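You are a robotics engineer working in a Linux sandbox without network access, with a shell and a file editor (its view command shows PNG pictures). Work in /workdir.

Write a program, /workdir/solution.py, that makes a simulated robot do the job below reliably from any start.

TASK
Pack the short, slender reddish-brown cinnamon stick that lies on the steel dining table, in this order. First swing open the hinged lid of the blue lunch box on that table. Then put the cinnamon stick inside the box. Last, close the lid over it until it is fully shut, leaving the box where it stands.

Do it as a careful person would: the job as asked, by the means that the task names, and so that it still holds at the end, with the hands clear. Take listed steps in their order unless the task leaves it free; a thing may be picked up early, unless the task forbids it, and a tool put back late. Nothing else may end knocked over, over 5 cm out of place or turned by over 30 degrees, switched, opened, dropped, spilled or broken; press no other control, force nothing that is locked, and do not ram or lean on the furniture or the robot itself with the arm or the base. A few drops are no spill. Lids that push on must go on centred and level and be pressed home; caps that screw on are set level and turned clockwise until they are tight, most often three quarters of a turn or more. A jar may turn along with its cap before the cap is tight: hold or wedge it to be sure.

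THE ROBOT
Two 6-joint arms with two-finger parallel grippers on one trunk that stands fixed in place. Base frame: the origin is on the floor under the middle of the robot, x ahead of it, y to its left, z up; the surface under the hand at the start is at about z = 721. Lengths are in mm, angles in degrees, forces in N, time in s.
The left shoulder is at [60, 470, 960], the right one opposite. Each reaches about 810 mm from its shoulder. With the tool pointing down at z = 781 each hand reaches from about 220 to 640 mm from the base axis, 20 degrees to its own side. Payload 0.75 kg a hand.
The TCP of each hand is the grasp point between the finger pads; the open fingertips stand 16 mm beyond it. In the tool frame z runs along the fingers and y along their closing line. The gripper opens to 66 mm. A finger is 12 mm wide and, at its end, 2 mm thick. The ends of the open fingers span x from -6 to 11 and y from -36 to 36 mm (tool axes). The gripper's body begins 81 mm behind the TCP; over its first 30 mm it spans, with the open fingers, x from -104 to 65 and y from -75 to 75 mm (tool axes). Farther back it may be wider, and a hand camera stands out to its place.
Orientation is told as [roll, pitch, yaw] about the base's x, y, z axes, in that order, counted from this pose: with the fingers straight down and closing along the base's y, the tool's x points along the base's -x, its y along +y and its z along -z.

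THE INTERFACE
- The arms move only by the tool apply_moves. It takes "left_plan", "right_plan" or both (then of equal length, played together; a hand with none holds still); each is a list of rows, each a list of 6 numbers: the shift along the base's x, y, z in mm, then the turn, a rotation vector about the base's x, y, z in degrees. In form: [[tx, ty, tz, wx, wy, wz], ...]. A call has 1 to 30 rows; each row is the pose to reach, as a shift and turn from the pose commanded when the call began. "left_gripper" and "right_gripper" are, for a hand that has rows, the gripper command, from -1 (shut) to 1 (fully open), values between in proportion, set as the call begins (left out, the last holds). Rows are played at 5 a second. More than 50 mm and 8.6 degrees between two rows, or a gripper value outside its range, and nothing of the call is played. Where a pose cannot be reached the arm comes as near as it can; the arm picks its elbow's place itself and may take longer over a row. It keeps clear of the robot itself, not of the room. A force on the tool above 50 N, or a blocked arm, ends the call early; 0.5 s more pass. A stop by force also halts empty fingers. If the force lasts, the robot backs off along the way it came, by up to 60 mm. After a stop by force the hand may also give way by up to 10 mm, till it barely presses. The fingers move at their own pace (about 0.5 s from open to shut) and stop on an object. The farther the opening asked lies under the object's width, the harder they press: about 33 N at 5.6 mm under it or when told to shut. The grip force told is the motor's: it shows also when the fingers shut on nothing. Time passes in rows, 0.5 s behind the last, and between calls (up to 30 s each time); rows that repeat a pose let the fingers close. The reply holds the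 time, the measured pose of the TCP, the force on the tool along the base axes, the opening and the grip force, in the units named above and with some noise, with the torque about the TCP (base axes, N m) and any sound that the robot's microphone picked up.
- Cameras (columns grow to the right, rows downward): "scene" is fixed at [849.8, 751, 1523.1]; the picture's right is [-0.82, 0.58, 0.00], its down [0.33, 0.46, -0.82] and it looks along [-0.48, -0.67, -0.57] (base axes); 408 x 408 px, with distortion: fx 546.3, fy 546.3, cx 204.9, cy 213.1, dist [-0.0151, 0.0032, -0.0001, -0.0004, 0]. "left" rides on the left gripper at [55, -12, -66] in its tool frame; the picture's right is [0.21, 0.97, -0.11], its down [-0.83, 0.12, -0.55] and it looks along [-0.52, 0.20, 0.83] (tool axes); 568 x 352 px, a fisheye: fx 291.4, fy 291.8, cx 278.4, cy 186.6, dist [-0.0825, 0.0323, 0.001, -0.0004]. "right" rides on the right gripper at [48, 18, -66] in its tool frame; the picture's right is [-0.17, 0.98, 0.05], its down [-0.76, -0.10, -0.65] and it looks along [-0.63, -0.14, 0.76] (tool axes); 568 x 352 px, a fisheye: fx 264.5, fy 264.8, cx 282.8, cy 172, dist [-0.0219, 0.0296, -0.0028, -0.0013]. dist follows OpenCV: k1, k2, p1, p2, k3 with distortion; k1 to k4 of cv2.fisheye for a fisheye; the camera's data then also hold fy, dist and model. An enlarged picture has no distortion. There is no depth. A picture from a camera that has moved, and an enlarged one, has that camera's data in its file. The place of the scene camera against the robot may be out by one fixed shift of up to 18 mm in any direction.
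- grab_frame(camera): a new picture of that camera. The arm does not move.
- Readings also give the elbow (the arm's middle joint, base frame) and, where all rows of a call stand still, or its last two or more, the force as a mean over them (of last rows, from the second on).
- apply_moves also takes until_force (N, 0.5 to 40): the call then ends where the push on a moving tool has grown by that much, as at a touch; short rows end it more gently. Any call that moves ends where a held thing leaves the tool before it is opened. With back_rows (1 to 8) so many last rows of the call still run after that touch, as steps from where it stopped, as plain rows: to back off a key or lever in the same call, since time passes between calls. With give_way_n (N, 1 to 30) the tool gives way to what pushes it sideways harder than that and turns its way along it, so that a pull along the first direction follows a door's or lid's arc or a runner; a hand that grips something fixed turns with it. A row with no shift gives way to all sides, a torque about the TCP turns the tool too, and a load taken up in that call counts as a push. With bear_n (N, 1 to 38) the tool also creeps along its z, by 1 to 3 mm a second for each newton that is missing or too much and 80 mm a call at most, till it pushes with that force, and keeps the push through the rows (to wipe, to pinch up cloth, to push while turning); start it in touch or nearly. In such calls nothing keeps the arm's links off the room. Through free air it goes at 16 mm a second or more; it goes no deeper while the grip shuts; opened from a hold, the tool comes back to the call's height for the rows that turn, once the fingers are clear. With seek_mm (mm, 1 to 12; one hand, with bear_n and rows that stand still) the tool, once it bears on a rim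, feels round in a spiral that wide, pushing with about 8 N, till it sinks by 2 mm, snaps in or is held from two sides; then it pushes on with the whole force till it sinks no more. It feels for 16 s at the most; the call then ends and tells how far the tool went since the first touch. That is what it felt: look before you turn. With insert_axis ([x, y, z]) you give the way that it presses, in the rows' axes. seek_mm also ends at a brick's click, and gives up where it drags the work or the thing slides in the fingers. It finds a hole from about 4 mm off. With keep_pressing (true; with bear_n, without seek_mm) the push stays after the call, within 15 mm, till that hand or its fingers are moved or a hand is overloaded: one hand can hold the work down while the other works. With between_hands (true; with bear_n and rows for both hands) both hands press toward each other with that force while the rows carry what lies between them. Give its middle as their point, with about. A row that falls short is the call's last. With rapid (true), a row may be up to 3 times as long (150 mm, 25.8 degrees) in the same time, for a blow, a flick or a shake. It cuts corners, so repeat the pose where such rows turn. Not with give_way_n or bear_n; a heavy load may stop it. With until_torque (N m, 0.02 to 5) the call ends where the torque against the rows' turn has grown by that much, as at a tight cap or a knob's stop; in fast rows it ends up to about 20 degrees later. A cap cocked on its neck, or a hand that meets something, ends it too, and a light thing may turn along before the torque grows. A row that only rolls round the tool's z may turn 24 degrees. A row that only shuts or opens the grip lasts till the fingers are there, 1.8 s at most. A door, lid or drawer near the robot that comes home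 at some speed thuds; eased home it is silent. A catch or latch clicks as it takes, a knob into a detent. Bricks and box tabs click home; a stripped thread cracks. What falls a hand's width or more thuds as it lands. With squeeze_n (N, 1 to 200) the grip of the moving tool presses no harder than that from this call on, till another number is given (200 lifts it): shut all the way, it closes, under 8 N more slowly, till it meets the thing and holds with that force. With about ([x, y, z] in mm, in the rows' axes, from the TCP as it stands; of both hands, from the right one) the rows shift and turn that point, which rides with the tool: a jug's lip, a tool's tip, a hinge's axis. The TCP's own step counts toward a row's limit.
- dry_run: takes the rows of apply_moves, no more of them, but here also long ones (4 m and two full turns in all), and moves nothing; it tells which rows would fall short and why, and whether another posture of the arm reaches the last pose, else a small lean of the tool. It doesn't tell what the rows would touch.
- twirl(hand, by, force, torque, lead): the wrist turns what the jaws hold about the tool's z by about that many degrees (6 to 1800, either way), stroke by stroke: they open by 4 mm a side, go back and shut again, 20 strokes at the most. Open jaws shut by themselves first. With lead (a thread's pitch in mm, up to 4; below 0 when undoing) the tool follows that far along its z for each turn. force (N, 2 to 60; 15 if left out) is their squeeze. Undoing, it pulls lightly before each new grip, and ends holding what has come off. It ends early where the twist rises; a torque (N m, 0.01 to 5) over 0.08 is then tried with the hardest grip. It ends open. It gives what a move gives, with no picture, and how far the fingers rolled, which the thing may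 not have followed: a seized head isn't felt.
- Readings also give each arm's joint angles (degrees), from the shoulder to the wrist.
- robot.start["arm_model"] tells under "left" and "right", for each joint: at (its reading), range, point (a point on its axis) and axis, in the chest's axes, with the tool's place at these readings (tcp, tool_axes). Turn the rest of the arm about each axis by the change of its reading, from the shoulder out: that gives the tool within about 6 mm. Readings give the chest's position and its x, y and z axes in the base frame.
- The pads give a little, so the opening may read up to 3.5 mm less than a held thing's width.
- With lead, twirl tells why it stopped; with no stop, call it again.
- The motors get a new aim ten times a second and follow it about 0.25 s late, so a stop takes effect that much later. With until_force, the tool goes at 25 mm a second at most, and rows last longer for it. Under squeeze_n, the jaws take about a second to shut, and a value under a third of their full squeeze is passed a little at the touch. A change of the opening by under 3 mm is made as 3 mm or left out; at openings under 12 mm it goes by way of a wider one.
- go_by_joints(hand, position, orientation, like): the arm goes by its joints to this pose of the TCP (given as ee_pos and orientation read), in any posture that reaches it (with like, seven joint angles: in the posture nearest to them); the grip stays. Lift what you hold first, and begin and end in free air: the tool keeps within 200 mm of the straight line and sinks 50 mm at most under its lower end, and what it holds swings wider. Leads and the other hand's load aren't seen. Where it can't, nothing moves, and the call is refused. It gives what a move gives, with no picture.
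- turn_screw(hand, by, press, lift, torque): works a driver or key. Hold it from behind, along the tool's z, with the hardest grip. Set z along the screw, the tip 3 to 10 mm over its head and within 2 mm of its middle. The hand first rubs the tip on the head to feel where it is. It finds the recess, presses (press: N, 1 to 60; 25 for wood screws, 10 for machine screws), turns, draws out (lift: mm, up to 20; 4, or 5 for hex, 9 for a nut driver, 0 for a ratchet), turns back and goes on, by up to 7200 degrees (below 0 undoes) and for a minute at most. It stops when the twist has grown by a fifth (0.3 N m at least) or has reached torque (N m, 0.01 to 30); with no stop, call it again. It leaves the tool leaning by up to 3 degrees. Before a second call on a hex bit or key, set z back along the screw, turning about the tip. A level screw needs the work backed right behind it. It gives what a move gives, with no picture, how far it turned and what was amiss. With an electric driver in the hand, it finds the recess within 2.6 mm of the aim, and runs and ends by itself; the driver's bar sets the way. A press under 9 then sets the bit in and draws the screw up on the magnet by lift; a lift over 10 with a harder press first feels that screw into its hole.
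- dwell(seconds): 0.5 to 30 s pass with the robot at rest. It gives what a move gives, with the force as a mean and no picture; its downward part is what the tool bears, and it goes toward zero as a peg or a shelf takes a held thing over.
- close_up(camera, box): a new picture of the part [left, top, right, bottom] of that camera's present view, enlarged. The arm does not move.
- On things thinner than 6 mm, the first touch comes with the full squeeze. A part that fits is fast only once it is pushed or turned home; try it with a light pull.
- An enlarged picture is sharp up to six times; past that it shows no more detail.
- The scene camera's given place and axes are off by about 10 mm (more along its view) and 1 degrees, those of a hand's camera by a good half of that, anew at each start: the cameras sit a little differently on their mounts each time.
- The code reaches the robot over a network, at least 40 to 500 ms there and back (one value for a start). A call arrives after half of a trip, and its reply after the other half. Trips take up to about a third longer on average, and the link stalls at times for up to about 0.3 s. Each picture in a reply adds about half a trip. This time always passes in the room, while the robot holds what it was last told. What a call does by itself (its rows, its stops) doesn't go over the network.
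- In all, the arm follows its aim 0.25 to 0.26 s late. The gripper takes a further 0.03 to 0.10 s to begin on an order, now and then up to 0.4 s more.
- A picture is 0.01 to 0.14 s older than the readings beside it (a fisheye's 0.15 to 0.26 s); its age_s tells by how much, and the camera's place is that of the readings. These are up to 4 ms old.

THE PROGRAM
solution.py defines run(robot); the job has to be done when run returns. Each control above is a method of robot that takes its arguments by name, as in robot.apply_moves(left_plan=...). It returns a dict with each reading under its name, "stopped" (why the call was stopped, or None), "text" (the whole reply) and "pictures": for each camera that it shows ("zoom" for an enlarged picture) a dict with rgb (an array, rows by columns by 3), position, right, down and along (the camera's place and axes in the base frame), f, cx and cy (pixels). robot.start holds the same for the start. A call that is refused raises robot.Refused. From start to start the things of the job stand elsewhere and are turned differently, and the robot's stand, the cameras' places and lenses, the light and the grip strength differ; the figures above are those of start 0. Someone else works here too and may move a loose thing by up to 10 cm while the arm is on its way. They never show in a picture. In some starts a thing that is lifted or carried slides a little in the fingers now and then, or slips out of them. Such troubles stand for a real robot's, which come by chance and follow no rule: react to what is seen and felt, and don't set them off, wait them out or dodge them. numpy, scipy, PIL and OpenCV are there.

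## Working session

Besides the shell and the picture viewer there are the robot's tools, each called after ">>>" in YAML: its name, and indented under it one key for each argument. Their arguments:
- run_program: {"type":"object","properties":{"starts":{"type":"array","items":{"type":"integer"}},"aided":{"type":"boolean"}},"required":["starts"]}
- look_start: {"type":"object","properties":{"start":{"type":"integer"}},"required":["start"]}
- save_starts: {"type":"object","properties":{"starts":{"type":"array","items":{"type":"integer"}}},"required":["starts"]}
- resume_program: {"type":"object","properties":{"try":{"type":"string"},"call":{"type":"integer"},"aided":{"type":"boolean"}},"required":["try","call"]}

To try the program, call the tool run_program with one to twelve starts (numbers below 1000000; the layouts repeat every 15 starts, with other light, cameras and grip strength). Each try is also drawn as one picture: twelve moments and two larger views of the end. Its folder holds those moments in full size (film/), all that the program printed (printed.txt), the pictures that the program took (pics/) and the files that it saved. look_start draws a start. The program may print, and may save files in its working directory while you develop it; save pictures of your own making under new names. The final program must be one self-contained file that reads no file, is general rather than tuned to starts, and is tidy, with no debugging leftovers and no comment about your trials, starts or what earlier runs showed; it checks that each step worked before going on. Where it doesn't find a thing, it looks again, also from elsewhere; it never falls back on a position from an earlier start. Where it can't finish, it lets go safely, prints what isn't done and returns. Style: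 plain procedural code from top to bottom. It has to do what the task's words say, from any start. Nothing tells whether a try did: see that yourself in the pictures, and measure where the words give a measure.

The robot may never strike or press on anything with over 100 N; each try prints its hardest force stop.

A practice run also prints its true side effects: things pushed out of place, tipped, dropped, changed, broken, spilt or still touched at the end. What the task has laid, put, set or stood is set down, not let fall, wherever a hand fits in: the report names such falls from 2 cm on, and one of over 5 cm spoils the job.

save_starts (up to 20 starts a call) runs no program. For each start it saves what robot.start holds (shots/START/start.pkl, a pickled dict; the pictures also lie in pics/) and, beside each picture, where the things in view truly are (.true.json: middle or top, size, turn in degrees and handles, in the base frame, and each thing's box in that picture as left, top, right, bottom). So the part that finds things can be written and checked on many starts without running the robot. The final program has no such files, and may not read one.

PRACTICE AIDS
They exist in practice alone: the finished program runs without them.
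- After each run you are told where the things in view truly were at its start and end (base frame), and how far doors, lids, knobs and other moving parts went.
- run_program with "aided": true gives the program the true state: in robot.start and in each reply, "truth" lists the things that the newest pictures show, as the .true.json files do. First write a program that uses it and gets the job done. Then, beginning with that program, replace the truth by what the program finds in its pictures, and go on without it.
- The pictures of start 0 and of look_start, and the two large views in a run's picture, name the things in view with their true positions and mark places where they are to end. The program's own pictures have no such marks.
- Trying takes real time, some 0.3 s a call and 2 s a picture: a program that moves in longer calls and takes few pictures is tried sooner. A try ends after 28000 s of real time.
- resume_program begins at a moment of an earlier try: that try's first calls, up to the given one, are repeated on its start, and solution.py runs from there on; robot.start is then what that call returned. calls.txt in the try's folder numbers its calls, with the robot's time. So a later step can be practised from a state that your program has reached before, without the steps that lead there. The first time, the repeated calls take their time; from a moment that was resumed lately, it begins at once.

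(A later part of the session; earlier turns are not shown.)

```bash
cd /workdir && sed -n 1,420p src/e_task.py
```

```text
# ---------------------------------------------------------------- looking round

LATCHED = {0: .3}
PLAIN = .75  # so much of the box's outline matches in a plain view


def gaze(hand, target, azimuth, dip, distance):
    """A view of a point from a hand's camera, as nearly along the given direction as the arm allows."""
    park(OTHER[hand])
    now, beside, choices = joints(hand), balls_now(OTHER[hand]), []
    for turn, steeper, roll, farther in product(range(-180, 180, 20), (-15, 0, 15), range(0, 360, 45), (-30, 0, 80, 200)):
        sight = pointing(azimuth + turn, dip + steeper, roll)
        axes = sight @ rot(Y, 26)
        q = inverse(hand, target - sight @ Z * (distance + farther) - axes @ [52, 0, -66], axes)
        if q is not None and leeway(hand, q) > 5 and q[2] > 38:
            choices.append((abs(turn) + abs(steeper) + abs(farther) / 2 + np.abs(q - now).sum() / 20, q))
    for _, q in sorted(choices, key=lambda choice: choice[0]):
        if clearance(hand, q, 66, S.known[BOX], beside) > 35:
            travel(hand, q, 66)
            return take_view(hand)
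    raise Setback("the %s hand finds no place to look from" % hand)


def nearer_hand(point):
    return "left" if point[1] > 0 else "right"


def start_estimate(box):
    S.known = np.r_[box, np.zeros(30)]
    S.spread = np.diag(np.square(BOX_SPREAD + SCENE_SPREAD + LASTING_SPREAD * 2 + PASSING_SPREAD * 2))


def overviews():
    """Views of the whole table, with the arms here and there."""
    yield take_view("scene")
    stand_clear()
    yield take_view("scene")
    for hand, side in SIDE.items():
        yield gaze(hand, np.array([460, 100 * side, S.known[2]]), -30 * side, 60, 420)


def survey(_):
    """Find the box and which way it faces, and learn how the cameras and arms truly stand."""
    start_estimate(S.known[BOX])
    if not any(adopt(box_fits(view, LATCHED, 0, 75)) for view in overviews()):
        raise Setback("the lunch box was not found")
    note('scene', box_err()) #D
    stand_clear()
    middle = from_box([0, 0, 35], S.known)
    views = [zoom_view(take_view("scene"), middle, 170)]
    for hand in SIDE:
        own, azimuth = [take_view(hand)], heading(middle - shoulder(hand))
        across = (S.known[3] - azimuth) % 180 - 90
        for turn, dip in ((across, 35), (across - 80 * np.sign(across), 45), (across / 2, 75)):
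            own.append(gaze(hand, middle, azimuth + turn, dip, 250))
        S.seat[hand] = seat_camera(own)
        note('seat', hand, S.seat[hand]) #D
        views += own[1:]
    start_estimate(S.known[BOX])
    votes = [front_evidence(view) for view in views if adopt(box_fits(view, LATCHED, 0, 75)) and view["camera"] in SIDE]
    note('votes', np.array(votes)) #D
    facing = unit(S.known[:2]) @ rot(Z, S.known[3])[:2, 1]
    S.known[3] += 180 * (sum(votes) + 2 * facing < 0)
    start_estimate(S.known[BOX])
    matched = [view["camera"] for view in views if adopt([fit_box(view, S.known[BOX], 0, .3, 40)])]
    note('fit', matched, box_err(), joint_error('left'), joint_error('right')) #D
    if min(map(matched.count, SIDE)) < 2:
        raise Setback("the lunch box was not seen plainly")
    S.home = S.known[BOX]
    find_stick(views[1:])
    return True


def find_stick(views):
    """Place the stick where two views from different sides show one; look round until they do."""
    stand_clear()
    views, sightings, S.stick = [take_view("scene")] + views, [], None
    places = [np.array([x, y * side, S.known[2]]) for x, y in ((320, 80), (320, 200), (480, 100), (480, 260))
              for side in (1, -1)] * 2
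    for _ in range(24):
        if not views and places:
            place = places.pop(0)
            views = [gaze(nearer_hand(place), place, S.dice.uniform(-60, 60), 65, 320)]
        if not views:
            break
        view = views.pop(0)
        for ends in sticks_in(view):
            sight = unit(ends.mean(0) - camera_pose(view)[0])
            for other, other_sight in sightings:
                parallel = abs(unit(ends[1] - ends[0]) @ unit(other[1] - other[0])) > .95
                if parallel and np.linalg.norm((ends - other).mean(0)) < 40 and sight @ other_sight < .95:
                    S.stick = ends
                    note('stick', stick_err()) #D
                    return
            sightings.append((ends, sight))
            places.insert(0, ends.mean(0))
    raise Setback("the cinnamon stick was not found")


def refit_box(view, lids):
    """Bring the estimate up to date from a new view. A box that others have moved belongs where it stands now."""
    before = S.known[BOX]
    match = adopt(box_fits(view, lids, 8 if S.touched else 1))
    note('check', view['camera'], bool(match), float(match), box_err(), view['camera'] in SIDE and joint_error(view['camera'])) #D
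    if box_shift(before, S.known) > 20 and not S.touched:
        S.home += S.known[BOX] - before
    S.touched &= match < PLAIN
    return match


def likely_lids(view):
    score = likeness(view, blue_mask(view))
    best = max((AJAR, 15, 30, 45, 60, 80, LID_OPEN), key=lambda lid: score(np.r_[S.known[:5], lid]))
    return {best: 12, AJAR: 3, LID_OPEN: 2}


def look_at_lid():
    """Look at the box from its front until there is no doubt. Tells by how much its lid is open: 0 if it is latched."""
    first, match = nearer_hand(from_box([0, -200, 0], S.known)), 0
    for hand, (turn, dip, distance) in product((first, OTHER[first]), ((0, 35, 270), (25, 35, 290), (-35, 45, 360))):
        before, earlier = S.known[BOX], match
        view = gaze(hand, from_box([0, 0, 45 + before[5] / 3], before), before[3] + 90 + turn, dip, distance)
        match = refit_box(view, likely_lids(view))
        if box_shift(before, S.known) < 15 and (match > PLAIN or match and earlier):
            note('LID', S.known[5], true_box()[5]) #D
            S.known[5] *= S.known[5] > AJAR
            return S.known[5]
    raise Setback("the lunch box is out of sight")


def approach(hand, start):
    """Go to the posture that a piece of work starts from, and make sure that the box is still in its place."""
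    travel(hand, start, 66)
    before = S.known[BOX]
    if not refit_box(take_view(hand), {before[5]: .3 + before[5] / 60}):
        raise Setback("the %s hand does not see the box" % hand)
    if box_shift(before, S.known) > 20:
        raise Setback("the box has been moved")
    return S.known[BOX]


# ---------------------------------------------------------------- pressing and pushing with shut fingers

def touching(box, spot, axes):
    """The pose that sets the fingertips on a spot of the box; the spot and the axes are in its frame."""
    axes = rot(Z, box[3]) @ axes
    return from_box(spot, box) - axes @ TIP, axes


def press_plans(box, spot):
    for hand, azimuth, dip, roll in product(SIDE, range(0, 360, 20), (85, 70, 55, 40), (0, 180)):
        axes = pointing(azimuth, dip, roll)
        place = touching(box, spot, axes)
        path = workable(hand, [raised(place, 40, 40), place, raised(place, 40)], 0, box, 10)
        if path:
            cost = 1.5 * tightness(hand, path) - dip / 2 + S.dice.uniform(0, 5)
            yield SimpleNamespace(cost=cost, hand=hand, axes=axes, start=path[0])


def press_shut():
    """Press on the lid over its catch, harder and harder, until that clicks. Tells whether it did."""
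    spot = [0, -46, 72]
    plan = cheapest(press_plans(S.known[BOX], spot), "the lid's top")
    park(OTHER[plan.hand])
    place = touching(approach(plan.hand, plan.start), spot, plan.axes)
    glide(plan.hand, *raised(place, 30), opening=0)
    settle(plan.hand, *raised(place, 10))
    still, force, clicked = reach(plan.hand, [place]), 0, False
    while force < 40 and not clicked:
        force += 4
        bear_down(plan.hand, still * 2, [force - 2, force])
        clicked = "click" in S.last["text"]
    note('PRESS', force) #D
    bear_down(plan.hand, still * 5, np.linspace(force, 0, 5))
    glide(plan.hand, *raised(place, 40))
    return clicked


@lru_cache(None)
def wall_touches():
    """Ways for shut fingers to meet the middle of the lid's rear wall, in the box's frame.

    The contact is a point of the tool; the slope tells how steeply it bears down."""
    fingers = np.array([finger(1, 2), finger(-1, 2)])
    edges, touches = np.linspace(fingers[:, :8], fingers[:, 4:12], 30).reshape(-1, 3), []
    skews = np.unique(np.outer((1, -1), (0, 25, 45, 60, 70, 80, 90, 110, 135, 165)))
    for skew, dip, roll in product(skews, (28, 42, 56, 80), range(0, 360, 90)):
        axes = pointing(skew - 90, dip, roll)
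        x, y, z = ((edges - TIP) @ axes.T + Z * 51).T
        depths, higher = (np.interp(z + lift, LID[6::28, 2], LID[6::28, 1], right=-99) - y for lift in (0, 3))
        k, slope = depths.argmax(), np.degrees(np.arctan((depths.max() - higher.max()) / 3))
        touches.append(SimpleNamespace(tip=np.array([-x[k] / 2, depths[k], 51]), axes=axes, contact=edges[k], slope=slope,
                                       cost=slope + abs(x[k]) / 2 + abs(skew) / 10 + abs(dip - 40) / 5))
        touches[-1].how = int(skew), dip, roll, round(x[k]), round(slope) #D
    return [touch for touch in touches if touch.slope < 72]


def at_wall(box, touch, along, gap=0, wall=0):
    """The pose of a touch so far along a wall. The walls count in quarter turns from the rear one."""
    turn = rot(Z, 90 * wall)
    return touching(box, turn @ (touch.tip + [along, gap + 34 * (wall % 2), 0]), turn @ touch.axes)


def pushes(box):
    """Pushes that keep the shut box off the stick. One that misses its middle also turns it."""
    for distance, wall, slant, lever in product(range(10, 150, 5), range(4), (0, -.15, .15, -.3, .3), (0, -1, 1)):
        depth, width = ((66, 60), (100, 32))[wall % 2]
        frame, along = rot(Z, box[3] + 90 * wall), lever * width or -slant * depth
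        contact, shift = frame @ [along, depth, 0] * box[4], frame @ unit(np.array([slant, -1, 0])) * distance
        turn = np.degrees(np.cross(contact, shift)[2] / (contact @ contact + FRICTION_RADIUS ** 2))
        place = box + np.r_[contact + shift - rot(Z, turn) @ contact, turn, 0, 0]
        if S.stick is None or box_gap(S.stick, place).min() > 25:
            yield SimpleNamespace(wall=wall, along=along, shift=shift, place=place)


def push_plans(box, push):
    for hand, touch in product(SIDE, wall_touches()):
        start, (position, axes) = (at_wall(box, touch, push.along, gap, push.wall) for gap in (15, 0))
        path, end = workable(hand, [raised(start, 35, 25), start], 0, box, 3), (position + push.shift, axes)
        if path and solve(hand, [*line(start, end, 30), raised(end, 45)], np.sign(path[0][4]), 2):
            cost = touch.cost + 2 * tightness(hand, path) + S.dice.uniform(0, 3)
            yield SimpleNamespace(cost=cost, hand=hand, touch=touch, start=path[0])


def astray(box, goal):
    """How far the box is from a place. A slight turn does not count."""
    return np.linalg.norm(box[:2] - goal[:2]) + 8 * max(0, abs(box[3] - goal[3]) - 12)


def choose_push(box, goal):
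    for push in sorted(pushes(box), key=lambda push: astray(push.place, goal) + 2 * abs(push.place[3] - goal[3])):
        if astray(push.place, goal) < astray(box, goal) and any(push_plans(box, push)):
            return push
    raise Setback("no push brings the box where it is needed")


def push_box(goal):
    """Push the shut box toward a place by one of its walls."""
    before = S.known[BOX]
    push = choose_push(before, goal)
    plan = cheapest(push_plans(before, push), "the box's wall")
    note('GOAL', (goal - before)[[0, 1, 3]], push.wall, push.along, (push.place - before)[[0, 1, 3]], plan.touch.how) #D
    hand = plan.hand
    park(OTHER[hand])
    box = approach(hand, plan.start)
    start, (position, axes) = (at_wall(box, plan.touch, push.along, gap, push.wall) for gap in (15, 0))
    glide(hand, *raised(start, 30), opening=0)
    settle(hand, *start)
    glide(hand, position + push.shift, axes, 4)
    S.known[BOX] += push.place - before
    glide(hand, start[0] + push.shift + Z * 45, axes)


# ---------------------------------------------------------------- the catch

CLAW, CLAW_OPENING, LIP_END = np.array([-1.25, 0, 16]), 32, 33


def prising(box, end, dip, twist, push):
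    """The pose that sets the fingertips' upper corners either side of one end of the lip."""
    inward = rot(Z, box[3]) @ Y
    axes = rot(inward, -end * twist) @ pointing(heading(inward), dip)
    return from_box([end * LIP_END, -66.8, 41.5], box) + inward * push - axes @ CLAW, axes


def catch_plans(box):
    """Ways for the two arms to take the box between them."""
    touches = [touch for touch in wall_touches() if touch.cost < 43]
    for (front, rear), end in product(OTHER.items(), (1, -1)):
        for dip in (45, 50, 40, 55):
            poses = [prising(box, end, dip, *stage) for stage in ((28, -20), (28, 3), (8, 3), (-15, 3))]
            ahead = workable(front, [raised(poses[0], 25, 35), *poses], CLAW_OPENING, box, -4)
            if ahead:
                break
        for touch, aside in product(touches, (0, 12)) if ahead else ():
            along = end * (LIP_END + aside)
            poses = [raised(at_wall(box, touch, along, 12), 35, 25), at_wall(box, touch, along)]
            behind = workable(rear, poses, 0, box, 0)
            if behind:
                cost = touch.cost + abs(dip - 46) + (aside + tightness(front, ahead) + tightness(rear, behind)) / 2
                yield SimpleNamespace(cost=cost, front=front, end=end, dip=dip, touch=touch, along=along,
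                                      starts={front: ahead[0], rear: behind[0]})


def release_catch(plan, squeeze):
    front, rear, claw, stop = plan.front, OTHER[plan.front], (plan.end, plan.dip), (plan.touch, plan.along)
    park(front)
    approach(rear, plan.starts[rear])
    box = approach(front, plan.starts[front])
    glide(rear, *raised(at_wall(box, *stop, 12), 30), opening=0)
    settle(rear, *at_wall(box, *stop, 7))
    glide(rear, *at_wall(box, *stop), 3)
    glide(front, *prising(box, *claw, 28, -20), opening=CLAW_OPENING)
    settle(front, *prising(box, *claw, 28, -9))
    glide(front, *prising(box, *claw, 28, 3), 3)
    inward = rot(Z, box[3]) @ unit(np.array([plan.along - plan.end * LIP_END, 130, 0]))
    held, = reach(rear, [at_wall(box, *stop)])

    def bear(twists, forces):
        path = reach(front, [prising(box, *claw, twist, 3) for twist in twists])
        play({front: path, rear: [held] * len(path)},
             {front: [strain(front, q, (inward - .1 * Z) * force, CLAW) for q, force in zip(path, forces)],
              rear: [strain(rear, held, (-inward - .3 * Z) * force, plan.touch.contact) for force in forces]})

    bear([28] * 4, np.linspace(2, 10, 4))
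    bear(np.linspace(27, 18, 8), np.linspace(10, squeeze, 8))
    for twist in range(15, -16, -3):
        bear([twist + 1.5, twist], [squeeze] * 2)
    bear([twist] * 6, np.linspace(squeeze, 0, 6))
    glide(front, *prising(box, *claw, twist, -20))
    glide(front, *raised(pose(front), 40))
    glide(rear, *raised(at_wall(box, *stop, 12), 35, 25))


# ---------------------------------------------------------------- swinging the lid

# A swing's stages are the lid's angle and how deep its rim lies in the fork. Spots on the rim are x, y and the
# heading that points inward. Tilts are those of the fingers against the lid, the best first; the gap follows them.
RIM_SPOTS = [(0, -66, 90), (-50, -66, 90), (50, -66, 90), (-92.5, -58.5, 45), (92.5, -58.5, 135),
             (-100, -25, 0), (100, -25, 180)]
PROPPING = SimpleNamespace(stages=[(1, -20), (1, 3), (7, 5), (15, 7), (25, 9), (25, -20)], spots=RIM_SPOTS[:1],
                           shut_tilts=(20, 30, 40, 50), wide_tilts=(-60,), gaps=(66, 66, 66))
RAISING = SimpleNamespace(stages=[(17, -20), (17, 25), (35, 25), (55, 25), (80, 25), (101, 25), (101, -20)],
                          spots=RIM_SPOTS[3:], shut_tilts=(20, 30, 40, 50), wide_tilts=(0, 12, -12, -24, -35), gaps=(32, 44, 66))
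LOWERING = SimpleNamespace(stages=[(105, -20), (105, 25), (80, 25), (55, 25), (30, 20), (14, 12), (7, 5), (5, -20)],
                           spots=RIM_SPOTS, shut_tilts=(50, 42), wide_tilts=(0, 12, -12, -24, -35), gaps=(32, 44, 66))


def slant_at(fork, lid):
    return np.add(fork.shut, np.subtract(fork.wide, fork.shut) * max(lid - 5, 0) / 100)


def fork_gap(fork, lid):
    return np.interp(slant_at(fork, lid)[1], (-35, 0, 40), fork.gaps)


def forking(box, fork, lid, depth):
    """The pose that has the lid's rim on the lower finger, so far from its tip, and the other finger above the lid."""
    (x, y, inward), (skew, tilt) = fork.spot, slant_at(fork, lid)
    depth += (depth > 20) * max(0, -fork.wide[1]) / 4
    axes = rot(Z, box[3]) @ rot(X, -lid) @ pointing(inward, tilt, -90 * fork.lower) @ rot(Y, skew)
    return from_box(swung([x, y, 41], lid), box) - axes @ [3.4, fork.lower * fork_gap(fork, lid) / 2, 16 - depth], axes


def swing_plans(box, swing):
    """Ways for a fork to go along with the lid. It may turn on the rim between shut and wide open."""
    lids = np.array([lid for lid, _ in swing.stages[:1] + swing.stages + swing.stages[-1:]])
    plans = []
    for hand, spot, lower, bend in product(SIDE, swing.spots, (1, -1), (1, -1)):
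        def best_forks(slants, part):
            forks = []
            for shut, wide in slants:
                fork = SimpleNamespace(hand=hand, spot=spot, lower=lower, shut=shut, wide=wide, gaps=swing.gaps)
                poses = [forking(box, fork, *stage) for stage in swing.stages]
                path = solve(hand, compress([raised(poses[0], 10, 40), *poses, raised(poses[-1], 10, 40)], part), bend)
                if path and all(clearance(hand, q, 66, np.r_[box[:5], lid], None, True) > 5 for q, lid in zip(path, lids[part])):
                    askew = np.abs([shut[0] / 2, wide[0] / 2, shut[1] - swing.shut_tilts[0], wide[1] - swing.wide_tilts[0]])
                    fork.path, fork.cost = path, askew.sum() / 2 + tightness(hand, path) + S.dice.uniform(0, 3)
                    forks.append(fork)
            return sorted(forks, key=lambda fork: fork.cost)[:4]

        shuts, wides = (list(product((0, -20, 20, -40, 40), tilts)) for tilts in (swing.shut_tilts, swing.wide_tilts))
        shuts = [fork.shut for fork in best_forks(product(shuts, wides[:1]), lids == lids.min())]
        wides = [fork.wide for fork in best_forks(product(shuts[:1], wides), lids == lids.max())]
        plans += best_forks(product(shuts, wides), lids > 0)
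    return plans


def raising_plans(box):
    """Ways for one hand to prop the lid up by its lip while the other sets its fork on the rim."""
    plans = []
    for prop, fork in product(swing_plans(box, PROPPING), swing_plans(box, RAISING)):
        if prop.hand != fork.hand and all(gap_between(arm_balls(prop.hand, p, 66), arm_balls(fork.hand, q, 66)) > 5
                                          for p, q in product(prop.path, fork.path[:4])):
            plans.append(SimpleNamespace(cost=prop.cost + fork.cost, prop=prop, fork=fork))
    return plans


def swing_lid(box, fork, stages):
    for first, second in zip(stages, stages[1:]):
        steps = np.linspace(first, second, int(np.abs(np.subtract(first, second)).max() / 2.5) + 3)[1:]
        opening = 66 if first[0] == second[0] else fork_gap(fork, second[0])
        follow(fork.hand, reach(fork.hand, [forking(box, fork, *step) for step in steps]), opening)
        S.known[5] = second[0]
    if stages[-1][1] < 0:
        glide(fork.hand, *raised(pose(fork.hand), 10, 40))


def raise_lid(plan):
    prop, fork = plan.prop, plan.fork
    park(prop.hand)
    approach(fork.hand, fork.path[0])
    propped = approach(prop.hand, prop.path[0])
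    settle(prop.hand, *forking(propped, prop, *PROPPING.stages[0]))
    swing_lid(propped, prop, PROPPING.stages[:-1])
    if not refit_box(take_view(fork.hand), {22: 8, AJAR: 3}) or S.known[5] < 14:
        swing_lid(propped, prop, PROPPING.stages[-2::-1])
        raise Setback("the lid did not come up")
    box = S.known[BOX]
    stages = [(box[5] - 5, depth) for _, depth in RAISING.stages[:2]] + RAISING.stages[2:]
    settle(fork.hand, *forking(box, fork, *stages[0]))
    swing_lid(box, fork, stages[:3])
    swing_lid(propped, prop, PROPPING.stages[-2:])
    park(prop.hand)
    swing_lid(box, fork, stages[2:])


def lower_lid(fork):
    park(OTHER[fork.hand])
    box = approach(fork.hand, fork.path[0])
    settle(fork.hand, *forking(box, fork, *LOWERING.stages[0]))
    swing_lid(box, fork, LOWERING.stages)


def swingable(box):
    return swing_plans(box, LOWERING) and raising_plans(box)


def roomier_place(box):
    """The place nearest its own at which the hands get at the box's lid, even after a push that strays a little."""
```

```bash
cd /workdir && sed -n 420,650p src/e_task.py
```

```text
    """The place nearest its own at which the hands get at the box's lid, even after a push that strays a little."""
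    strays = [side * stray for stray in np.diag([7, 7, 0, 3, 0, 0])[[3, 0, 1]] for side in (1, -1)]
    for distance, azimuth in product(range(10, 150, 10), range(0, 360, 15)):
        place = np.r_[S.home[:2] + distance * rot(Z, box[3] + azimuth)[:2, 0], box[2:]]
        if (astray(box, place) > 15 and box_gap(S.stick, place).min() > 25
                and all(any(catch_plans(place + stray)) for stray in strays) and swingable(place)):
            return place
    raise Setback("the arms cannot get at both sides of the box")


def open_lid(attempt):
    """Where the hands cannot get round the box, it is pushed aside for the catch and back before the lid is raised."""
    lid = look_at_lid()
    box = S.known[BOX]
    if lid > 90:
        return True
    if 0 < lid < 6 and attempt < 8 and astray(box, S.home) > 20 and len(swingable(S.home)) > 20:
        push_box(S.home)
    elif lid and (plans := swingable(box)):
        raise_lid(cheapest(plans, "the lid's rim"))
    elif not lid and any(catch_plans(box)):
        release_catch(cheapest(catch_plans(box), "the catch"), min(12 + 2 * attempt, 20))
    else:
        push_box(roomier_place(box))
    return False


def close_lid(_):
    if look_at_lid() > 60:
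        lower_lid(cheapest(swing_plans(S.known[BOX], LOWERING), "the lid's rim"))
        return False
    clicked = press_shut()
    return look_at_lid() <= 2 * AJAR * clicked


def return_box(_):
    if astray(S.known, S.home) > 15:
        push_box(S.home)
        look_at_lid()
    return astray(S.known, S.home) <= 15


# ---------------------------------------------------------------- the stick

FLOOR_SPOTS = corners((0, -25, 25, -50, 50), (0, -12), [4])
PINCH = np.array([3.4, 0, 10])  # where the stick's axis lies between the fingers
SQUEEZE = 5


def pinching(point, azimuth, lean, sway):
    """The pose that holds a stick lying along an azimuth. The hand leans along the stick and sways round it."""
    axes = rot(rot(Z, azimuth) @ X, sway) @ pointing(azimuth, 90 - lean)
    return point - axes @ PINCH, axes


def sighting(place, distance):
    """A pose drawn back along its camera's line of sight."""
    return place[0] + place[1] @ [.55, 0, -1] * distance, place[1]


def holding(hand):
    return 5 < S.last[hand + "_opening"] < 20


def laying(box, spot, turn, lean, sway):
    return pinching(from_box(spot, box), box[3] + turn, lean, sway)


def plan_laying(hand, box, lean, spots, start):
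    """The best way to lay down, on one of these spots, a stick that was taken with this lean; or None."""
    ways = []
    for spot, turn, slope, sway in product(spots, range(0, 360, 30), (0, -12, 12, -24, 24), (0, -12, 12, -25, 25)):
        lay = spot + Z * (STICK_RADIUS + abs(slope) / 2.5), turn, lean + slope, sway
        place = laying(box, *lay)
        path = solve(hand, [raised(place, 60), place], 1, 2)
        if path:
            cost = np.linalg.norm(spot - spots[0]) / 10 + abs(slope) / 2 + abs(sway) / 3 + np.abs(path[0] - start).max() / 30
            ways.append((cost + tightness(hand, path), lay, path))
    return next((way[:2] for way in sorted(ways, key=lambda way: way[0])
                 if all(clearance(hand, q, 28, box, None, True) > 12 for q in np.linspace(*way[2], 4))), None)


def packing_plans(box, stick, spots):
    """For each hand that can do it, the best way to take the stick up and lay it on one of these spots."""
    plans = []
    for hand in SIDE:
        takes = {}
        for flip, lean, sway in product((0, 180), range(-40, 41, 10), (0, -12, 12, -24, 24, -35, 35)):
            place = pinching(stick.mean(0), heading(stick[1] - stick[0]) + flip, lean, sway)
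            path = solve(hand, [sighting(place, 90), place, raised(place, 65)], 1, 2)
            if path and all(clearance(hand, q, 50, box, None, True) > 6 for q in path):
                cost = abs(lean) / 2 + abs(sway) + tightness(hand, path) + S.dice.uniform(0, 3)
                takes.setdefault(lean, []).append((cost, (flip, lean, sway), path[0]))
        for cost, take, start in sorted(map(min, takes.values())):
            way = plan_laying(hand, box, take[1], spots, start)
            if way:
                plans.append(SimpleNamespace(cost=cost + way[0], hand=hand, take=take, start=start, lay=way[1]))
                break
    return plans


def handover_spots(box):
    """Spots on the table clear of the box (in its frame) that both arms reach best."""
    spots = corners(range(280, 521, 30), range(-60, 61, 20), [box[2]])
    spots = spots[np.minimum(box_gap(spots + Z * 30, box), box_gap(spots + Z * 150, box) - 30) > 55]
    spots = sorted(spots, key=lambda spot: max(np.linalg.norm(spot - shoulder(hand)) for hand in SIDE))
    return [(spot - box[:3]) @ rot(Z, box[3]) / box[4] for spot in spots[:4]]


def take_stick(plan):
    hand, (flip, lean, sway) = plan.hand, plan.take
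    travel(hand, plan.start, 66)
    for distance in (45, 28):
        planned = S.stick
        S.stick = min(sticks_in(take_view(hand)), key=lambda ends: np.linalg.norm((ends - planned).mean(0)), default=None)
        if S.stick is None:
            raise Setback("the stick is not where it was")
        S.stick = S.stick[::1 if (S.stick[1] - S.stick[0]) @ (planned[1] - planned[0]) > 0 else -1]
        note('stick', stick_err()) #D
        if np.linalg.norm(S.stick - planned, axis=1).max() > 22:
            raise Setback("the stick lies elsewhere now")
        place = pinching(S.stick.mean(0), heading(S.stick[1] - S.stick[0]) + flip, lean, sway)
        glide(hand, *sighting(place, distance))
    grip(hand, 36, 200)
    settle(hand, *raised(place, 18))
    touch_down(hand)
    for force in (3, 0, -3):
        ease_off(hand, force)
        grip(hand, 0, SQUEEZE)
        if S.last[hand + "_opening"] < 16:
            break
        grip(hand, 36, 200)
    glide(hand, *raised(pose(hand), 20), 4)
    if not holding(hand):
        raise Setback("the fingers missed the stick")


def carry(hand, place):
    """Take the stick to a pose at that pose's height, round the box where its lid is in the way."""
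    box, goal = S.known[BOX], inverse(hand, *place)
    glide(hand, *raised(pose(hand), place[0][2] - pose(hand)[0][2]))
    halfway = forward(hand, (joints(hand) + goal) / 2)
    for point in [halfway[0], *from_box(corners((-150, 150), (-10, -70, -130), [0]), box)]:
        station = solve(hand, [(np.r_[point[:2], place[0][2]], halfway[1])], 1)
        path = station and stepped(hand, [joints(hand), *station, goal], 14)
        if path and all(clearance(hand, q, 12, box) > 6 for q in path):
            return follow(hand, path)
    return travel(hand, goal)


def set_down(hand):
    touch_down(hand)
    ease_off(hand, 0)
    grip(hand, 28, SQUEEZE)
    glide(hand, *raised(pose(hand), 60))
    grip(hand, 66, 200)


def lay_stick(plan):
    hand, place = plan.hand, laying(S.known, *plan.lay)
    carry(hand, raised(place, 60))
    settle(hand, *raised(place, 18))
    set_down(hand)


def pack_stick(_):
    if S.stick is None:
        middle = from_box([0, 0, 10], S.known)
        view = gaze(nearer_hand(middle), middle, S.known[3] + 90, 75, 240)
        if refit_box(view, {LID_OPEN: 2}) and stick_in_box(view):
            return True
        find_stick([])
    box = S.known[BOX]
    plan = cheapest(packing_plans(box, S.stick, FLOOR_SPOTS) or packing_plans(box, S.stick, handover_spots(box)), "the stick")
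    park(OTHER[plan.hand])
    take_stick(plan)
    S.stick = None
    lay_stick(plan)
    return False


# ---------------------------------------------------------------- the job

def let_go():
    """Set down what a hand holds, and draw both hands back from the work."""
    for hand in SIDE:
        with suppress(Setback, S.robot.Refused):
            if holding(hand):
                S.stick = None
                set_down(hand)
        with suppress(Setback, S.robot.Refused):
            if clearance(hand, joints(hand), S.last[hand + "_opening"], S.known[BOX]) < 20:
                glide(hand, *raised(pose(hand), 0, 45), 5)
            if not holding(hand):
                grip(hand, None, 200)


def carry_out(step, attempts):
    """Repeat a step, which looks and then acts, until it sees that its work is done."""
    for attempt in range(attempts):
        try:
            if step(attempt):
                return True
        except (Setback, S.robot.Refused) as trouble:
            print("Setback:", trouble)
            note('SETBACK', step.__name__, trouble) #D
            let_go()
    return False


def begin(robot):
    S.robot, S.last, S.stick, S.dice = robot, robot.start, None, np.random.default_rng(0)
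    S.seat, S.aim, S.lead, S.sent, S.touched = dict.fromkeys(SIDE, np.zeros(6)), {}, {}, {}, False
    start_estimate([450, 0, 721, 0, 1.05, 0])
    for hand in SIDE:
        come_to_rest(hand, np.zeros(6))


def run(robot):
    begin(robot)
    steps = [("find the box and the stick", survey, 3), ("open the lid", open_lid, 14),
             ("lay the stick in the box", pack_stick, 10), ("shut the lid", close_lid, 8),
             ("leave the box in its place", return_box, 6)]
    while steps and carry_out(*steps[0][1:]):
        print("Done:", steps.pop(0)[0])
    for name, _, _ in steps:
        print("Not done:", name)
    carry_out(stand_clear, 3)
```

```bash
cd /workdir && cat src/c_see.py src/d_stick.py
```

```text
# ---------------------------------------------------------------- cameras

def camera_axes(picture):
    u, _, vt = np.linalg.svd(np.array([picture["right"], picture["down"], picture["along"]], float).T)
    return u @ vt


def distortion(picture, t):
    k = picture.get("dist", np.zeros(4))
    high = k[2] * t ** 6 + k[3] * t ** 8 if picture.get("model") == "fisheye" else 0
    return 1 + k[0] * t ** 2 + k[1] * t ** 4 + high


def to_pixels(picture, points):
    """Pixels of points given in the camera's axes."""
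    r = np.hypot(points[:, 0], points[:, 1]) + 1e-9
    t = np.minimum(np.arctan2(r, points[:, 2]), 1.5)
    if picture.get("model") != "fisheye":
        t = np.tan(t)
    flat = points[:, :2] * (t * distortion(picture, t) / r)[:, None]
    return flat * [picture["f"], picture.get("fy", picture["f"])] + [picture["cx"], picture["cy"]]


def to_rays(picture, pixels):
    flat = (pixels - [picture["cx"], picture["cy"]]) / [picture["f"], picture.get("fy", picture["f"])]
    t = r = np.hypot(*flat.T) + 1e-9
    for _ in range(8):
        t = r / distortion(picture, t)
    if picture.get("model") != "fisheye":
        t = np.arctan(t)
    return np.c_[flat * (np.sin(t) / r)[:, None], np.cos(t)]


def sample(image, pixels):
    pixels = pixels.astype(np.float32)
    return cv2.remap(image, pixels[..., 0], pixels[..., 1], cv2.INTER_LINEAR, borderMode=cv2.BORDER_REPLICATE)


def make_view(camera, picture):
    """A picture together with its camera's place: in the base frame, or in its hand's frame."""
    view = dict(picture, camera=camera, at=np.array(picture["position"], float), axes=camera_axes(picture),
                smooth=cv2.GaussianBlur(picture["rgb"].astype(np.float32), (0, 0), .8))
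    if camera in SIDE:
        position, axes = read_pose(camera)
        view.update(at=axes.T @ (view["at"] - position), axes=axes.T @ view["axes"],
                    joints=read_joints(camera), opening=S.last[camera + "_opening"])
    return view


def take_view(camera):
    return make_view(camera, S.robot.grab_frame(camera=camera)["pictures"][camera])


def zoom_view(view, middle, radius):
    """An enlarged picture of what lies round a point."""
    at, axes = camera_pose(view)
    pixel = to_pixels(view, (middle[None] - at) @ axes)[0]
    size = np.array(view["rgb"].shape[1::-1])
    half = int(np.clip(radius * view["f"] / np.linalg.norm(middle - at), 34, size.min() // 2))
    pixel = np.clip(pixel, half, size - half).astype(int)
    reply = S.robot.close_up(camera=view["camera"], box=np.r_[pixel - half, pixel + half].tolist())
    return make_view(view["camera"], reply["pictures"]["zoom"])


def mount(view):
    seat = S.seat[view["camera"]]
    return view["at"] + seat[:3], rot(seat[3:]) @ view["axes"]


def camera_pose(view, error=None):
    camera = view["camera"]
    if error is None:
        error = joint_error(camera) if camera in SIDE else S.known[SCENE]
    if camera not in SIDE:
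        return view["at"] + error[:3], rot(error[3:]) @ view["axes"]
    position, axes = forward(camera, view["joints"] + error)
    at, turn = mount(view)
    return position + axes @ at, axes @ turn


def seat_camera(views):
    """How a hand's camera truly sits (shift, turn), from the edges of its own dark fingers."""
    view = views[0]
    spots = []
    for side in (1, -1):
        shape = finger(side, view["opening"])
        for a, b, parts in ((4, 0, np.linspace(0, .95, 15)), (0, 1, np.linspace(.2, .8, 8)),
                            (3, 7, np.linspace(.05, 1, 15))):
            spots += [(shape[a] + (shape[b] - shape[a]) * f, shape[b] - shape[a], shape[:8].mean(0)) for f in parts]
    points, along, inside = np.array(spots).transpose(1, 0, 2)

    def pixels(p, seat):
        return to_pixels(view, (p - view["at"] - seat[:3]) @ rot(seat[3:]) @ view["axes"])

    def outward(seat):
        here = pixels(points, seat)
        normal = unit((pixels(points + along * .01, seat) - here)[:, ::-1] * [1, -1])
        return normal * np.sign(((here - pixels(inside, seat)) * normal).sum(1))[:, None]

    def rise(image, where, step):
        return np.maximum(sample(image, where + step) - sample(image, where - step), 0).max(-1)

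    step, grid, best = outward(np.zeros(6))[::2] * 2.5, np.arange(-14, 14.1, .8), -1
    for depth in np.arange(-21, 21.1, 1.5):
        shifts = corners(grid, grid, [depth])
        moved = ((points[::2] - view["at"]) @ view["axes"])[None] - shifts[:, None]
        where = to_pixels(view, moved.reshape(-1, 3)).reshape(len(shifts), -1, 2)
        score = np.mean([np.sqrt(rise(v["smooth"], where, step) / (sample(v["smooth"], where - step).max(-1) + 25))
                         for v in views], 0).clip(0, 1).mean(1)
        if score.max() > best:
            best, seat = score.max(), np.r_[view["axes"] @ shifts[score.argmax()], 0, 0, 0]
    for span in (6, 3):
        normal, steps = outward(seat), np.arange(-span, span + .1, .25)
        where = pixels(points, seat)[:, None] + normal[:, None] * steps[:, None]
        score = sum(np.sqrt(rise(v["smooth"], where, normal[:, None] * 1.2)) for v in views)
        edge = where[np.arange(len(where)), score.argmax(1)]
        seat = least_squares(lambda s: np.r_[((pixels(points, s) - edge) * normal).sum(1), s[:3] / 8, s[3:] * 3],
                             seat, loss="cauchy").x
    return seat


# ---------------------------------------------------------------- seeing the box

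def silhouette(solid):
    """Outline corners of a convex solid in camera axes, and the inward normals of their cone."""
    rays = unit(solid)
    middle = unit(rays.mean(0))
    for _ in range(20):
        if (rays @ middle).min() > .1:
            break
        middle = unit(middle + .15 * rays[(rays @ middle).argmin()])
    across = np.cross(middle, [.3, 1, .1])
    flat = np.c_[rays @ across, rays @ np.cross(middle, across)] / np.maximum(rays @ middle, 1e-3)[:, None]
    order = cv2.convexHull(flat.astype(np.float32) * 1000, returnPoints=False)[:, 0]
    normals = unit(np.cross(rays[order], np.roll(rays[order], -1, 0)))
    return order, normals * np.sign(normals @ rays.mean(0))[:, None]


def covered(points, solid, margin=0.0):
    return (unit(points) @ silhouette(solid)[1].T).min(1) > -margin


def in_sight(view, points, margin):
    """Which points (camera axes) lie well within the picture and clear of the fingers."""
    size = np.array(view["rgb"].shape[1::-1])
    pixels = to_pixels(view, points)
    seen = ((pixels > 6) & (pixels < size - 7)).all(1) & (points[:, 2] > 0)
    if view.get("model") == "fisheye":
        seen &= np.linalg.norm(pixels - size / 2, axis=1) < .475 * size[0]
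    if view["camera"] in SIDE:
        at, axes = mount(view)
        for side in (1, -1):
            seen &= ~covered(points, (finger(side, view["opening"]) - at) @ axes, margin / view["f"])
    return seen


def blue_mask(view):
    red, green, blue = view["smooth"].transpose(2, 0, 1)
    return (blue > 1.3 * red + 6) & (blue > 1.1 * green + 2)


def blue_edge(view, pixels, normals, span):
    """Along each normal: how far off the blue ends, and how plainly."""
    steps = np.arange(-span, span + .01, max(.25, span / 40))
    line = pixels[:, None] + normals[:, None] * steps[:, None]
    deep, inner, outer, far = (sample(view["smooth"], line + normals[:, None] * k) for k in (-3.3, -1.3, 1.3, 3.3))
    blue_in, blue_out = deep[..., 2] - deep[..., 0], far[..., 2] - far[..., 0]
    contrast = np.linalg.norm(inner - outer, axis=-1)
    score = (np.sqrt(contrast) * np.clip((blue_in - blue_out) / (np.abs(blue_in) + 10), 0, .6)
             * np.clip(blue_in / (deep[..., 2] + 10) * 5, 0, 1))
    near = np.abs(steps - steps[score.argmax(1)][:, None]) <= 2
    return steps[(contrast * near).argmax(1)], score.max(1)


def outline(view, parts, index, margin):
    """Spots on the free outline of one part: weights of the corners, pixels, outward normals."""
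    solid = parts[index]
    first, planes = silhouette(solid)
    second, far, rays = np.roll(first, -1), np.linalg.norm(solid, axis=1), unit(solid)
    lengths = np.linalg.norm(rays[second] - rays[first], axis=1) * view["f"]
    starts = np.r_[0, np.cumsum(lengths)]
    spots = np.arange(.1, starts[-1], 4)
    k = np.searchsorted(starts, spots) - 1
    f = (spots - starts[k]) / lengths[k]
    f = f * far[first[k]] / (f * far[first[k]] + (1 - f) * far[second[k]])
    pick = np.eye(len(solid), sum(map(len, parts)), sum(map(len, parts[:index])))
    weights = pick[first[k]] * (1 - f)[:, None] + pick[second[k]] * f[:, None]
    points = weights @ np.concatenate(parts)
    pixels = to_pixels(view, points)
    normals = unit((to_pixels(view, points + np.cross(planes[k], points) * 1e-3) - pixels)[:, ::-1] * [1, -1])
    normals *= np.sign((normals * (to_pixels(view, points - planes[k] * .1) - pixels)).sum(1))[:, None]
    free = in_sight(view, points, margin)
    for other in parts[:index] + parts[index + 1:]:
        free &= ~covered(points, other, (1 if index > 1 else -.3) / view["f"])
    return weights[free], pixels[free], normals[free]


def parts_in_view(view, box, error=None):
    at, axes = camera_pose(view, error)
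    return [(part - at) @ axes for part in box_parts(box)]


def fit_box(view, box, place_doubt, lid_doubt, span):
    """The estimate that the box's outline in a view gives, from a guess that is in doubt by so much."""
    camera = view["camera"]
    prior, spread = np.r_[box, S.known[6:]], S.spread.copy()
    every = np.eye(len(prior))
    spread[5], spread[:, 5] = 0, 0
    spread[BOX, BOX] += np.square([place_doubt, place_doubt, 0, place_doubt / 2, 0, lid_doubt])
    if camera in SIDE:
        passing = PASSING[camera]
        prior[passing], spread[passing], spread[:, passing] = 0, 0, 0
        spread[passing, passing] = np.square(PASSING_SPREAD)
        used = np.r_[every[BOX], every[LASTING[camera]] + every[passing]]
    else:
        used = np.r_[every[BOX], every[SCENE]]
    known, firmness = prior.copy(), np.linalg.inv(spread)
    for radius in [r for r in (40, 40, 25, 15, 10, 6, 4, 3, 3) if r <= span]:
        state = used @ known
        parts = parts_in_view(view, state[:6], state[6:])
        found = [outline(view, parts, k, 5 + radius / 2) for k in range(2 if radius > 6 else len(parts))]
        weights, pixels, normals = (np.concatenate(column) for column in zip(*found))
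        if len(pixels) < 30:
            return None
        offset, score = blue_edge(view, pixels, normals, radius)
        edge = pixels + normals * offset[:, None]

        def misses(s):
            points = weights @ np.concatenate(parts_in_view(view, s[:6], s[6:]))
            return ((to_pixels(view, points) - edge) * normals).sum(1)

        slope = np.array([misses(state + e * 1e-3) + offset for e in np.eye(12)]).T * 1e3 @ used
        for slack in (.5, .25, .2, .2):
            miss = misses(used @ known)
            trust = (score > .8) / (1 + (miss / (radius * slack)) ** 2) / max(1.5, radius / 2) ** 2
            total = firmness + slope.T * trust @ slope
            known -= np.linalg.solve(total, slope.T @ (trust * miss) + firmness @ (known - prior))
    return SimpleNamespace(known=known, spread=np.linalg.inv(total), match=np.mean((score > .8) & (np.abs(miss) < 1.5)))


def adopt(fits):
    """Take over the first fit that matches well, or else the best. Tells how well it matched: 0 if none did."""
    best = SimpleNamespace(known=S.known, spread=S.spread, match=0)
    for fit in filter(None, fits):
        if fit.match > max(best.match + .1, .5):
            best = fit
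        if best.match > .82:
            break
    S.known, S.spread = best.known, best.spread
    return best.match


def likeness(view, mask):
    """A function that tells how well the silhouette of a guess at the box agrees with a mask (0 to 1)."""
    rows, columns = np.mgrid[3:mask.shape[0]:6, 3:mask.shape[1]:6].reshape(2, -1)
    rays = to_rays(view, np.c_[columns, rows])
    seen = in_sight(view, rays, 3)
    rays, blue = rays[seen], mask[rows, columns][seen]

    def score(box):
        body, lid = parts_in_view(view, box)[:2]
        inside = covered(rays, body) | covered(rays, lid)
        return (inside & blue).sum() / max((inside | blue).sum(), 1)

    return score


def spot_box(view, lid, turn):
    """Guesses at the box from the blue patches of a whole view. It may be turned by so much either way."""
    count, labels, stats, middles = cv2.connectedComponentsWithStats(
        cv2.morphologyEx(blue_mask(view).astype(np.uint8), cv2.MORPH_OPEN, np.ones((3, 3))))
    at, axes = camera_pose(view)
    moves, found = corners(*[(0, -1, 1)] * 3) @ (np.eye(6)[[0, 1, 3]] * [[1], [1], [.5]]), []
    for k in [k for k in range(1, count) if stats[k, cv2.CC_STAT_AREA] > 900]:
        ray = axes @ to_rays(view, middles[k:k + 1])[0]
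        x, y, _ = at + ray * (S.known[2] + 35 + lid / 3 - at[2]) / min(ray[2], -.05)
        if not (150 < x < 760 and abs(y) < 500):
            continue
        score = likeness(view, labels == k)
        for yaw in S.known[3] + np.arange(-turn, turn + 1, 30):
            box = np.array([x, y, S.known[2], yaw, S.known[4], lid])
            for step in (24, 24, 12, 12, 6, 3):
                box = max(box + step * moves, key=score)
            if score(box) > .5 and all(box_shift(box, other) > 8 for _, other in found):
                found.append((score(box), box))
    return [box for _, box in sorted(found, key=lambda guess: -guess[0])]


def box_fits(view, lids, doubt, turn=30):
    """Fits for these lid angles, each with its doubt: where the box is supposed to be, then wherever it shows.

    Its reflection in the table makes the box seem nearer than it is."""
    for lid in lids:
        yield fit_box(view, np.r_[S.known[:5], lid], doubt, lids[lid], 25 if doubt else 40)
    for lid in lids:
        for box, farther in product(spot_box(view, lid, turn), (0, 15, 30)):
            away = np.r_[unit(box[:2] - camera_pose(view)[0][:2]), 0, 0, 0, 0]
            fit = fit_box(view, box + farther * away, 40, lids[lid], 15 if view["camera"] == "scene" else 25)
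            if fit and abs(fit.known[3] - S.known[3]) < turn + 25:
                yield fit


def front_evidence(view):
    """Above zero where the long wall in view bears what it is supposed to: the lip and flap, or the hinges."""
    box = S.known[BOX]
    at, axes = camera_pose(view)
    side = np.sign((at - box[:3]) @ rot(Z, box[3]) @ Y)
    if side * unit(at - from_box([0, 66 * side, 42], box)) @ rot(Z, box[3]) @ Y < .3:
        return 0.0
    strengths = []
    for shapes, mirror in (((LIP, FLAP), -side), ((KNUCKLE, KNUCKLE * [-1, 1, 1]), side)):
        parts = [(from_box(shape * [1, mirror, 1], box) - at) @ axes for shape in shapes]
        _, pixels, normals = (np.concatenate(c) for c in zip(*[outline(view, parts, k, 5) for k in (0, 1)]))
        if len(pixels) < 15:
            return 0.0
        line = sample(view["smooth"], pixels[:, None] + normals[:, None] * np.arange(-3, 4)[:, None]).sum(-1)
        strengths.append(np.log(np.abs(line[:, 2:] - line[:, :-2]).max(1) + 2).mean())
    return side * (strengths[1] - strengths[0])


# ---------------------------------------------------------------- seeing the stick

STICK_RADIUS = 6


def log_colours(view, points):
    """Logarithms of red, green and blue at a grid of points of the base frame."""
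    at, axes = camera_pose(view)
    pixels = to_pixels(view, (points.reshape(-1, 3) - at) @ axes).reshape(len(points), -1, 2)
    return np.log(sample(view["smooth"], pixels) + 12)


def stands_out(view, middle, along):
    """Whether a bar is red-brown, and more so than all that lies round it."""
    angles = np.linspace(0, 2 * np.pi, 40)[:, None]
    inside = middle + 20 * np.cos(angles) * along
    around = middle + 42 * np.cos(angles) * along + 22 * np.sin(angles) * np.cross(Z, along)
    inside, around = -np.diff(log_colours(view, np.array([inside, around])))
    redder, yellower = np.median(inside, 0) - np.median(around, 0)
    return (np.median(inside[:, 0]) > max(0, np.percentile(around[:, 0], 95)) + .16
            and redder < .7 and .08 * redder < yellower < 1.25 * redder)


def sticks_in(view):
    """The two ends of each short red-brown bar that lies at the table's height."""
    at, axes = camera_pose(view)
    xs, ys = np.mgrid[170:760, -480:480]
    ground = np.dstack([xs, ys, np.full(xs.shape, S.known[2] + STICK_RADIUS)])
    points = (ground.reshape(-1, 3) - at) @ axes
    seen = (in_sight(view, points, 2) & (unit(points) @ axes[2] < -.45)).reshape(xs.shape)
    hidden = cv2.dilate(np.uint8(~seen), np.ones((5, 5))) > 0
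    redness = cv2.GaussianBlur(log_colours(view, ground) @ np.float32([1, -.7, -.3]), (0, 0), 1)
    redness = cv2.morphologyEx(redness, cv2.MORPH_TOPHAT, cv2.getStructuringElement(cv2.MORPH_ELLIPSE, (27, 27)))
    found = []
    for level in (.3, .22, .16, .11, .08):
        count, labels, stats, _ = cv2.connectedComponentsWithStats(np.uint8((redness > level) & seen))
        for patch in (labels == k for k in range(1, count) if 300 < stats[k, cv2.CC_STAT_AREA] < 1600):
            middle, (spreads, ways) = ground[patch].mean(0), np.linalg.eigh(np.cov(ground[patch].T))
            width, length = np.sqrt(12 * spreads[1:])
            if (42 < length < 76 and 7 < width < 22 and patch.sum() > .8 * length * width
                    and np.percentile(redness[patch], 80) > 1.6 * level and not hidden[patch].any()
                    and stands_out(view, middle, ways[:, 2])
                    and all(np.linalg.norm(middle - ends.mean(0)) > 15 for ends in found)):
                found.append(middle + np.outer([-.5, .5], ways[:, 2] * length))
    return found


def stick_in_box(view):
    """Whether enough brown shows on the box's blue floor."""
    floor = from_box(corners(np.arange(-92, 92), np.arange(-58, 58), [4 + STICK_RADIUS]), S.known)
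    at, axes = camera_pose(view)
    points = (floor - at) @ axes
    seen = in_sight(view, points, 3) & covered(points, (from_box(ring(96, 62, 22, 42.5), S.known) - at) @ axes)
    red, green, blue = log_colours(view, floor)[:, 0].T
    return (seen & (red > blue + .1) & (red > green + .1)).sum() > 150
```

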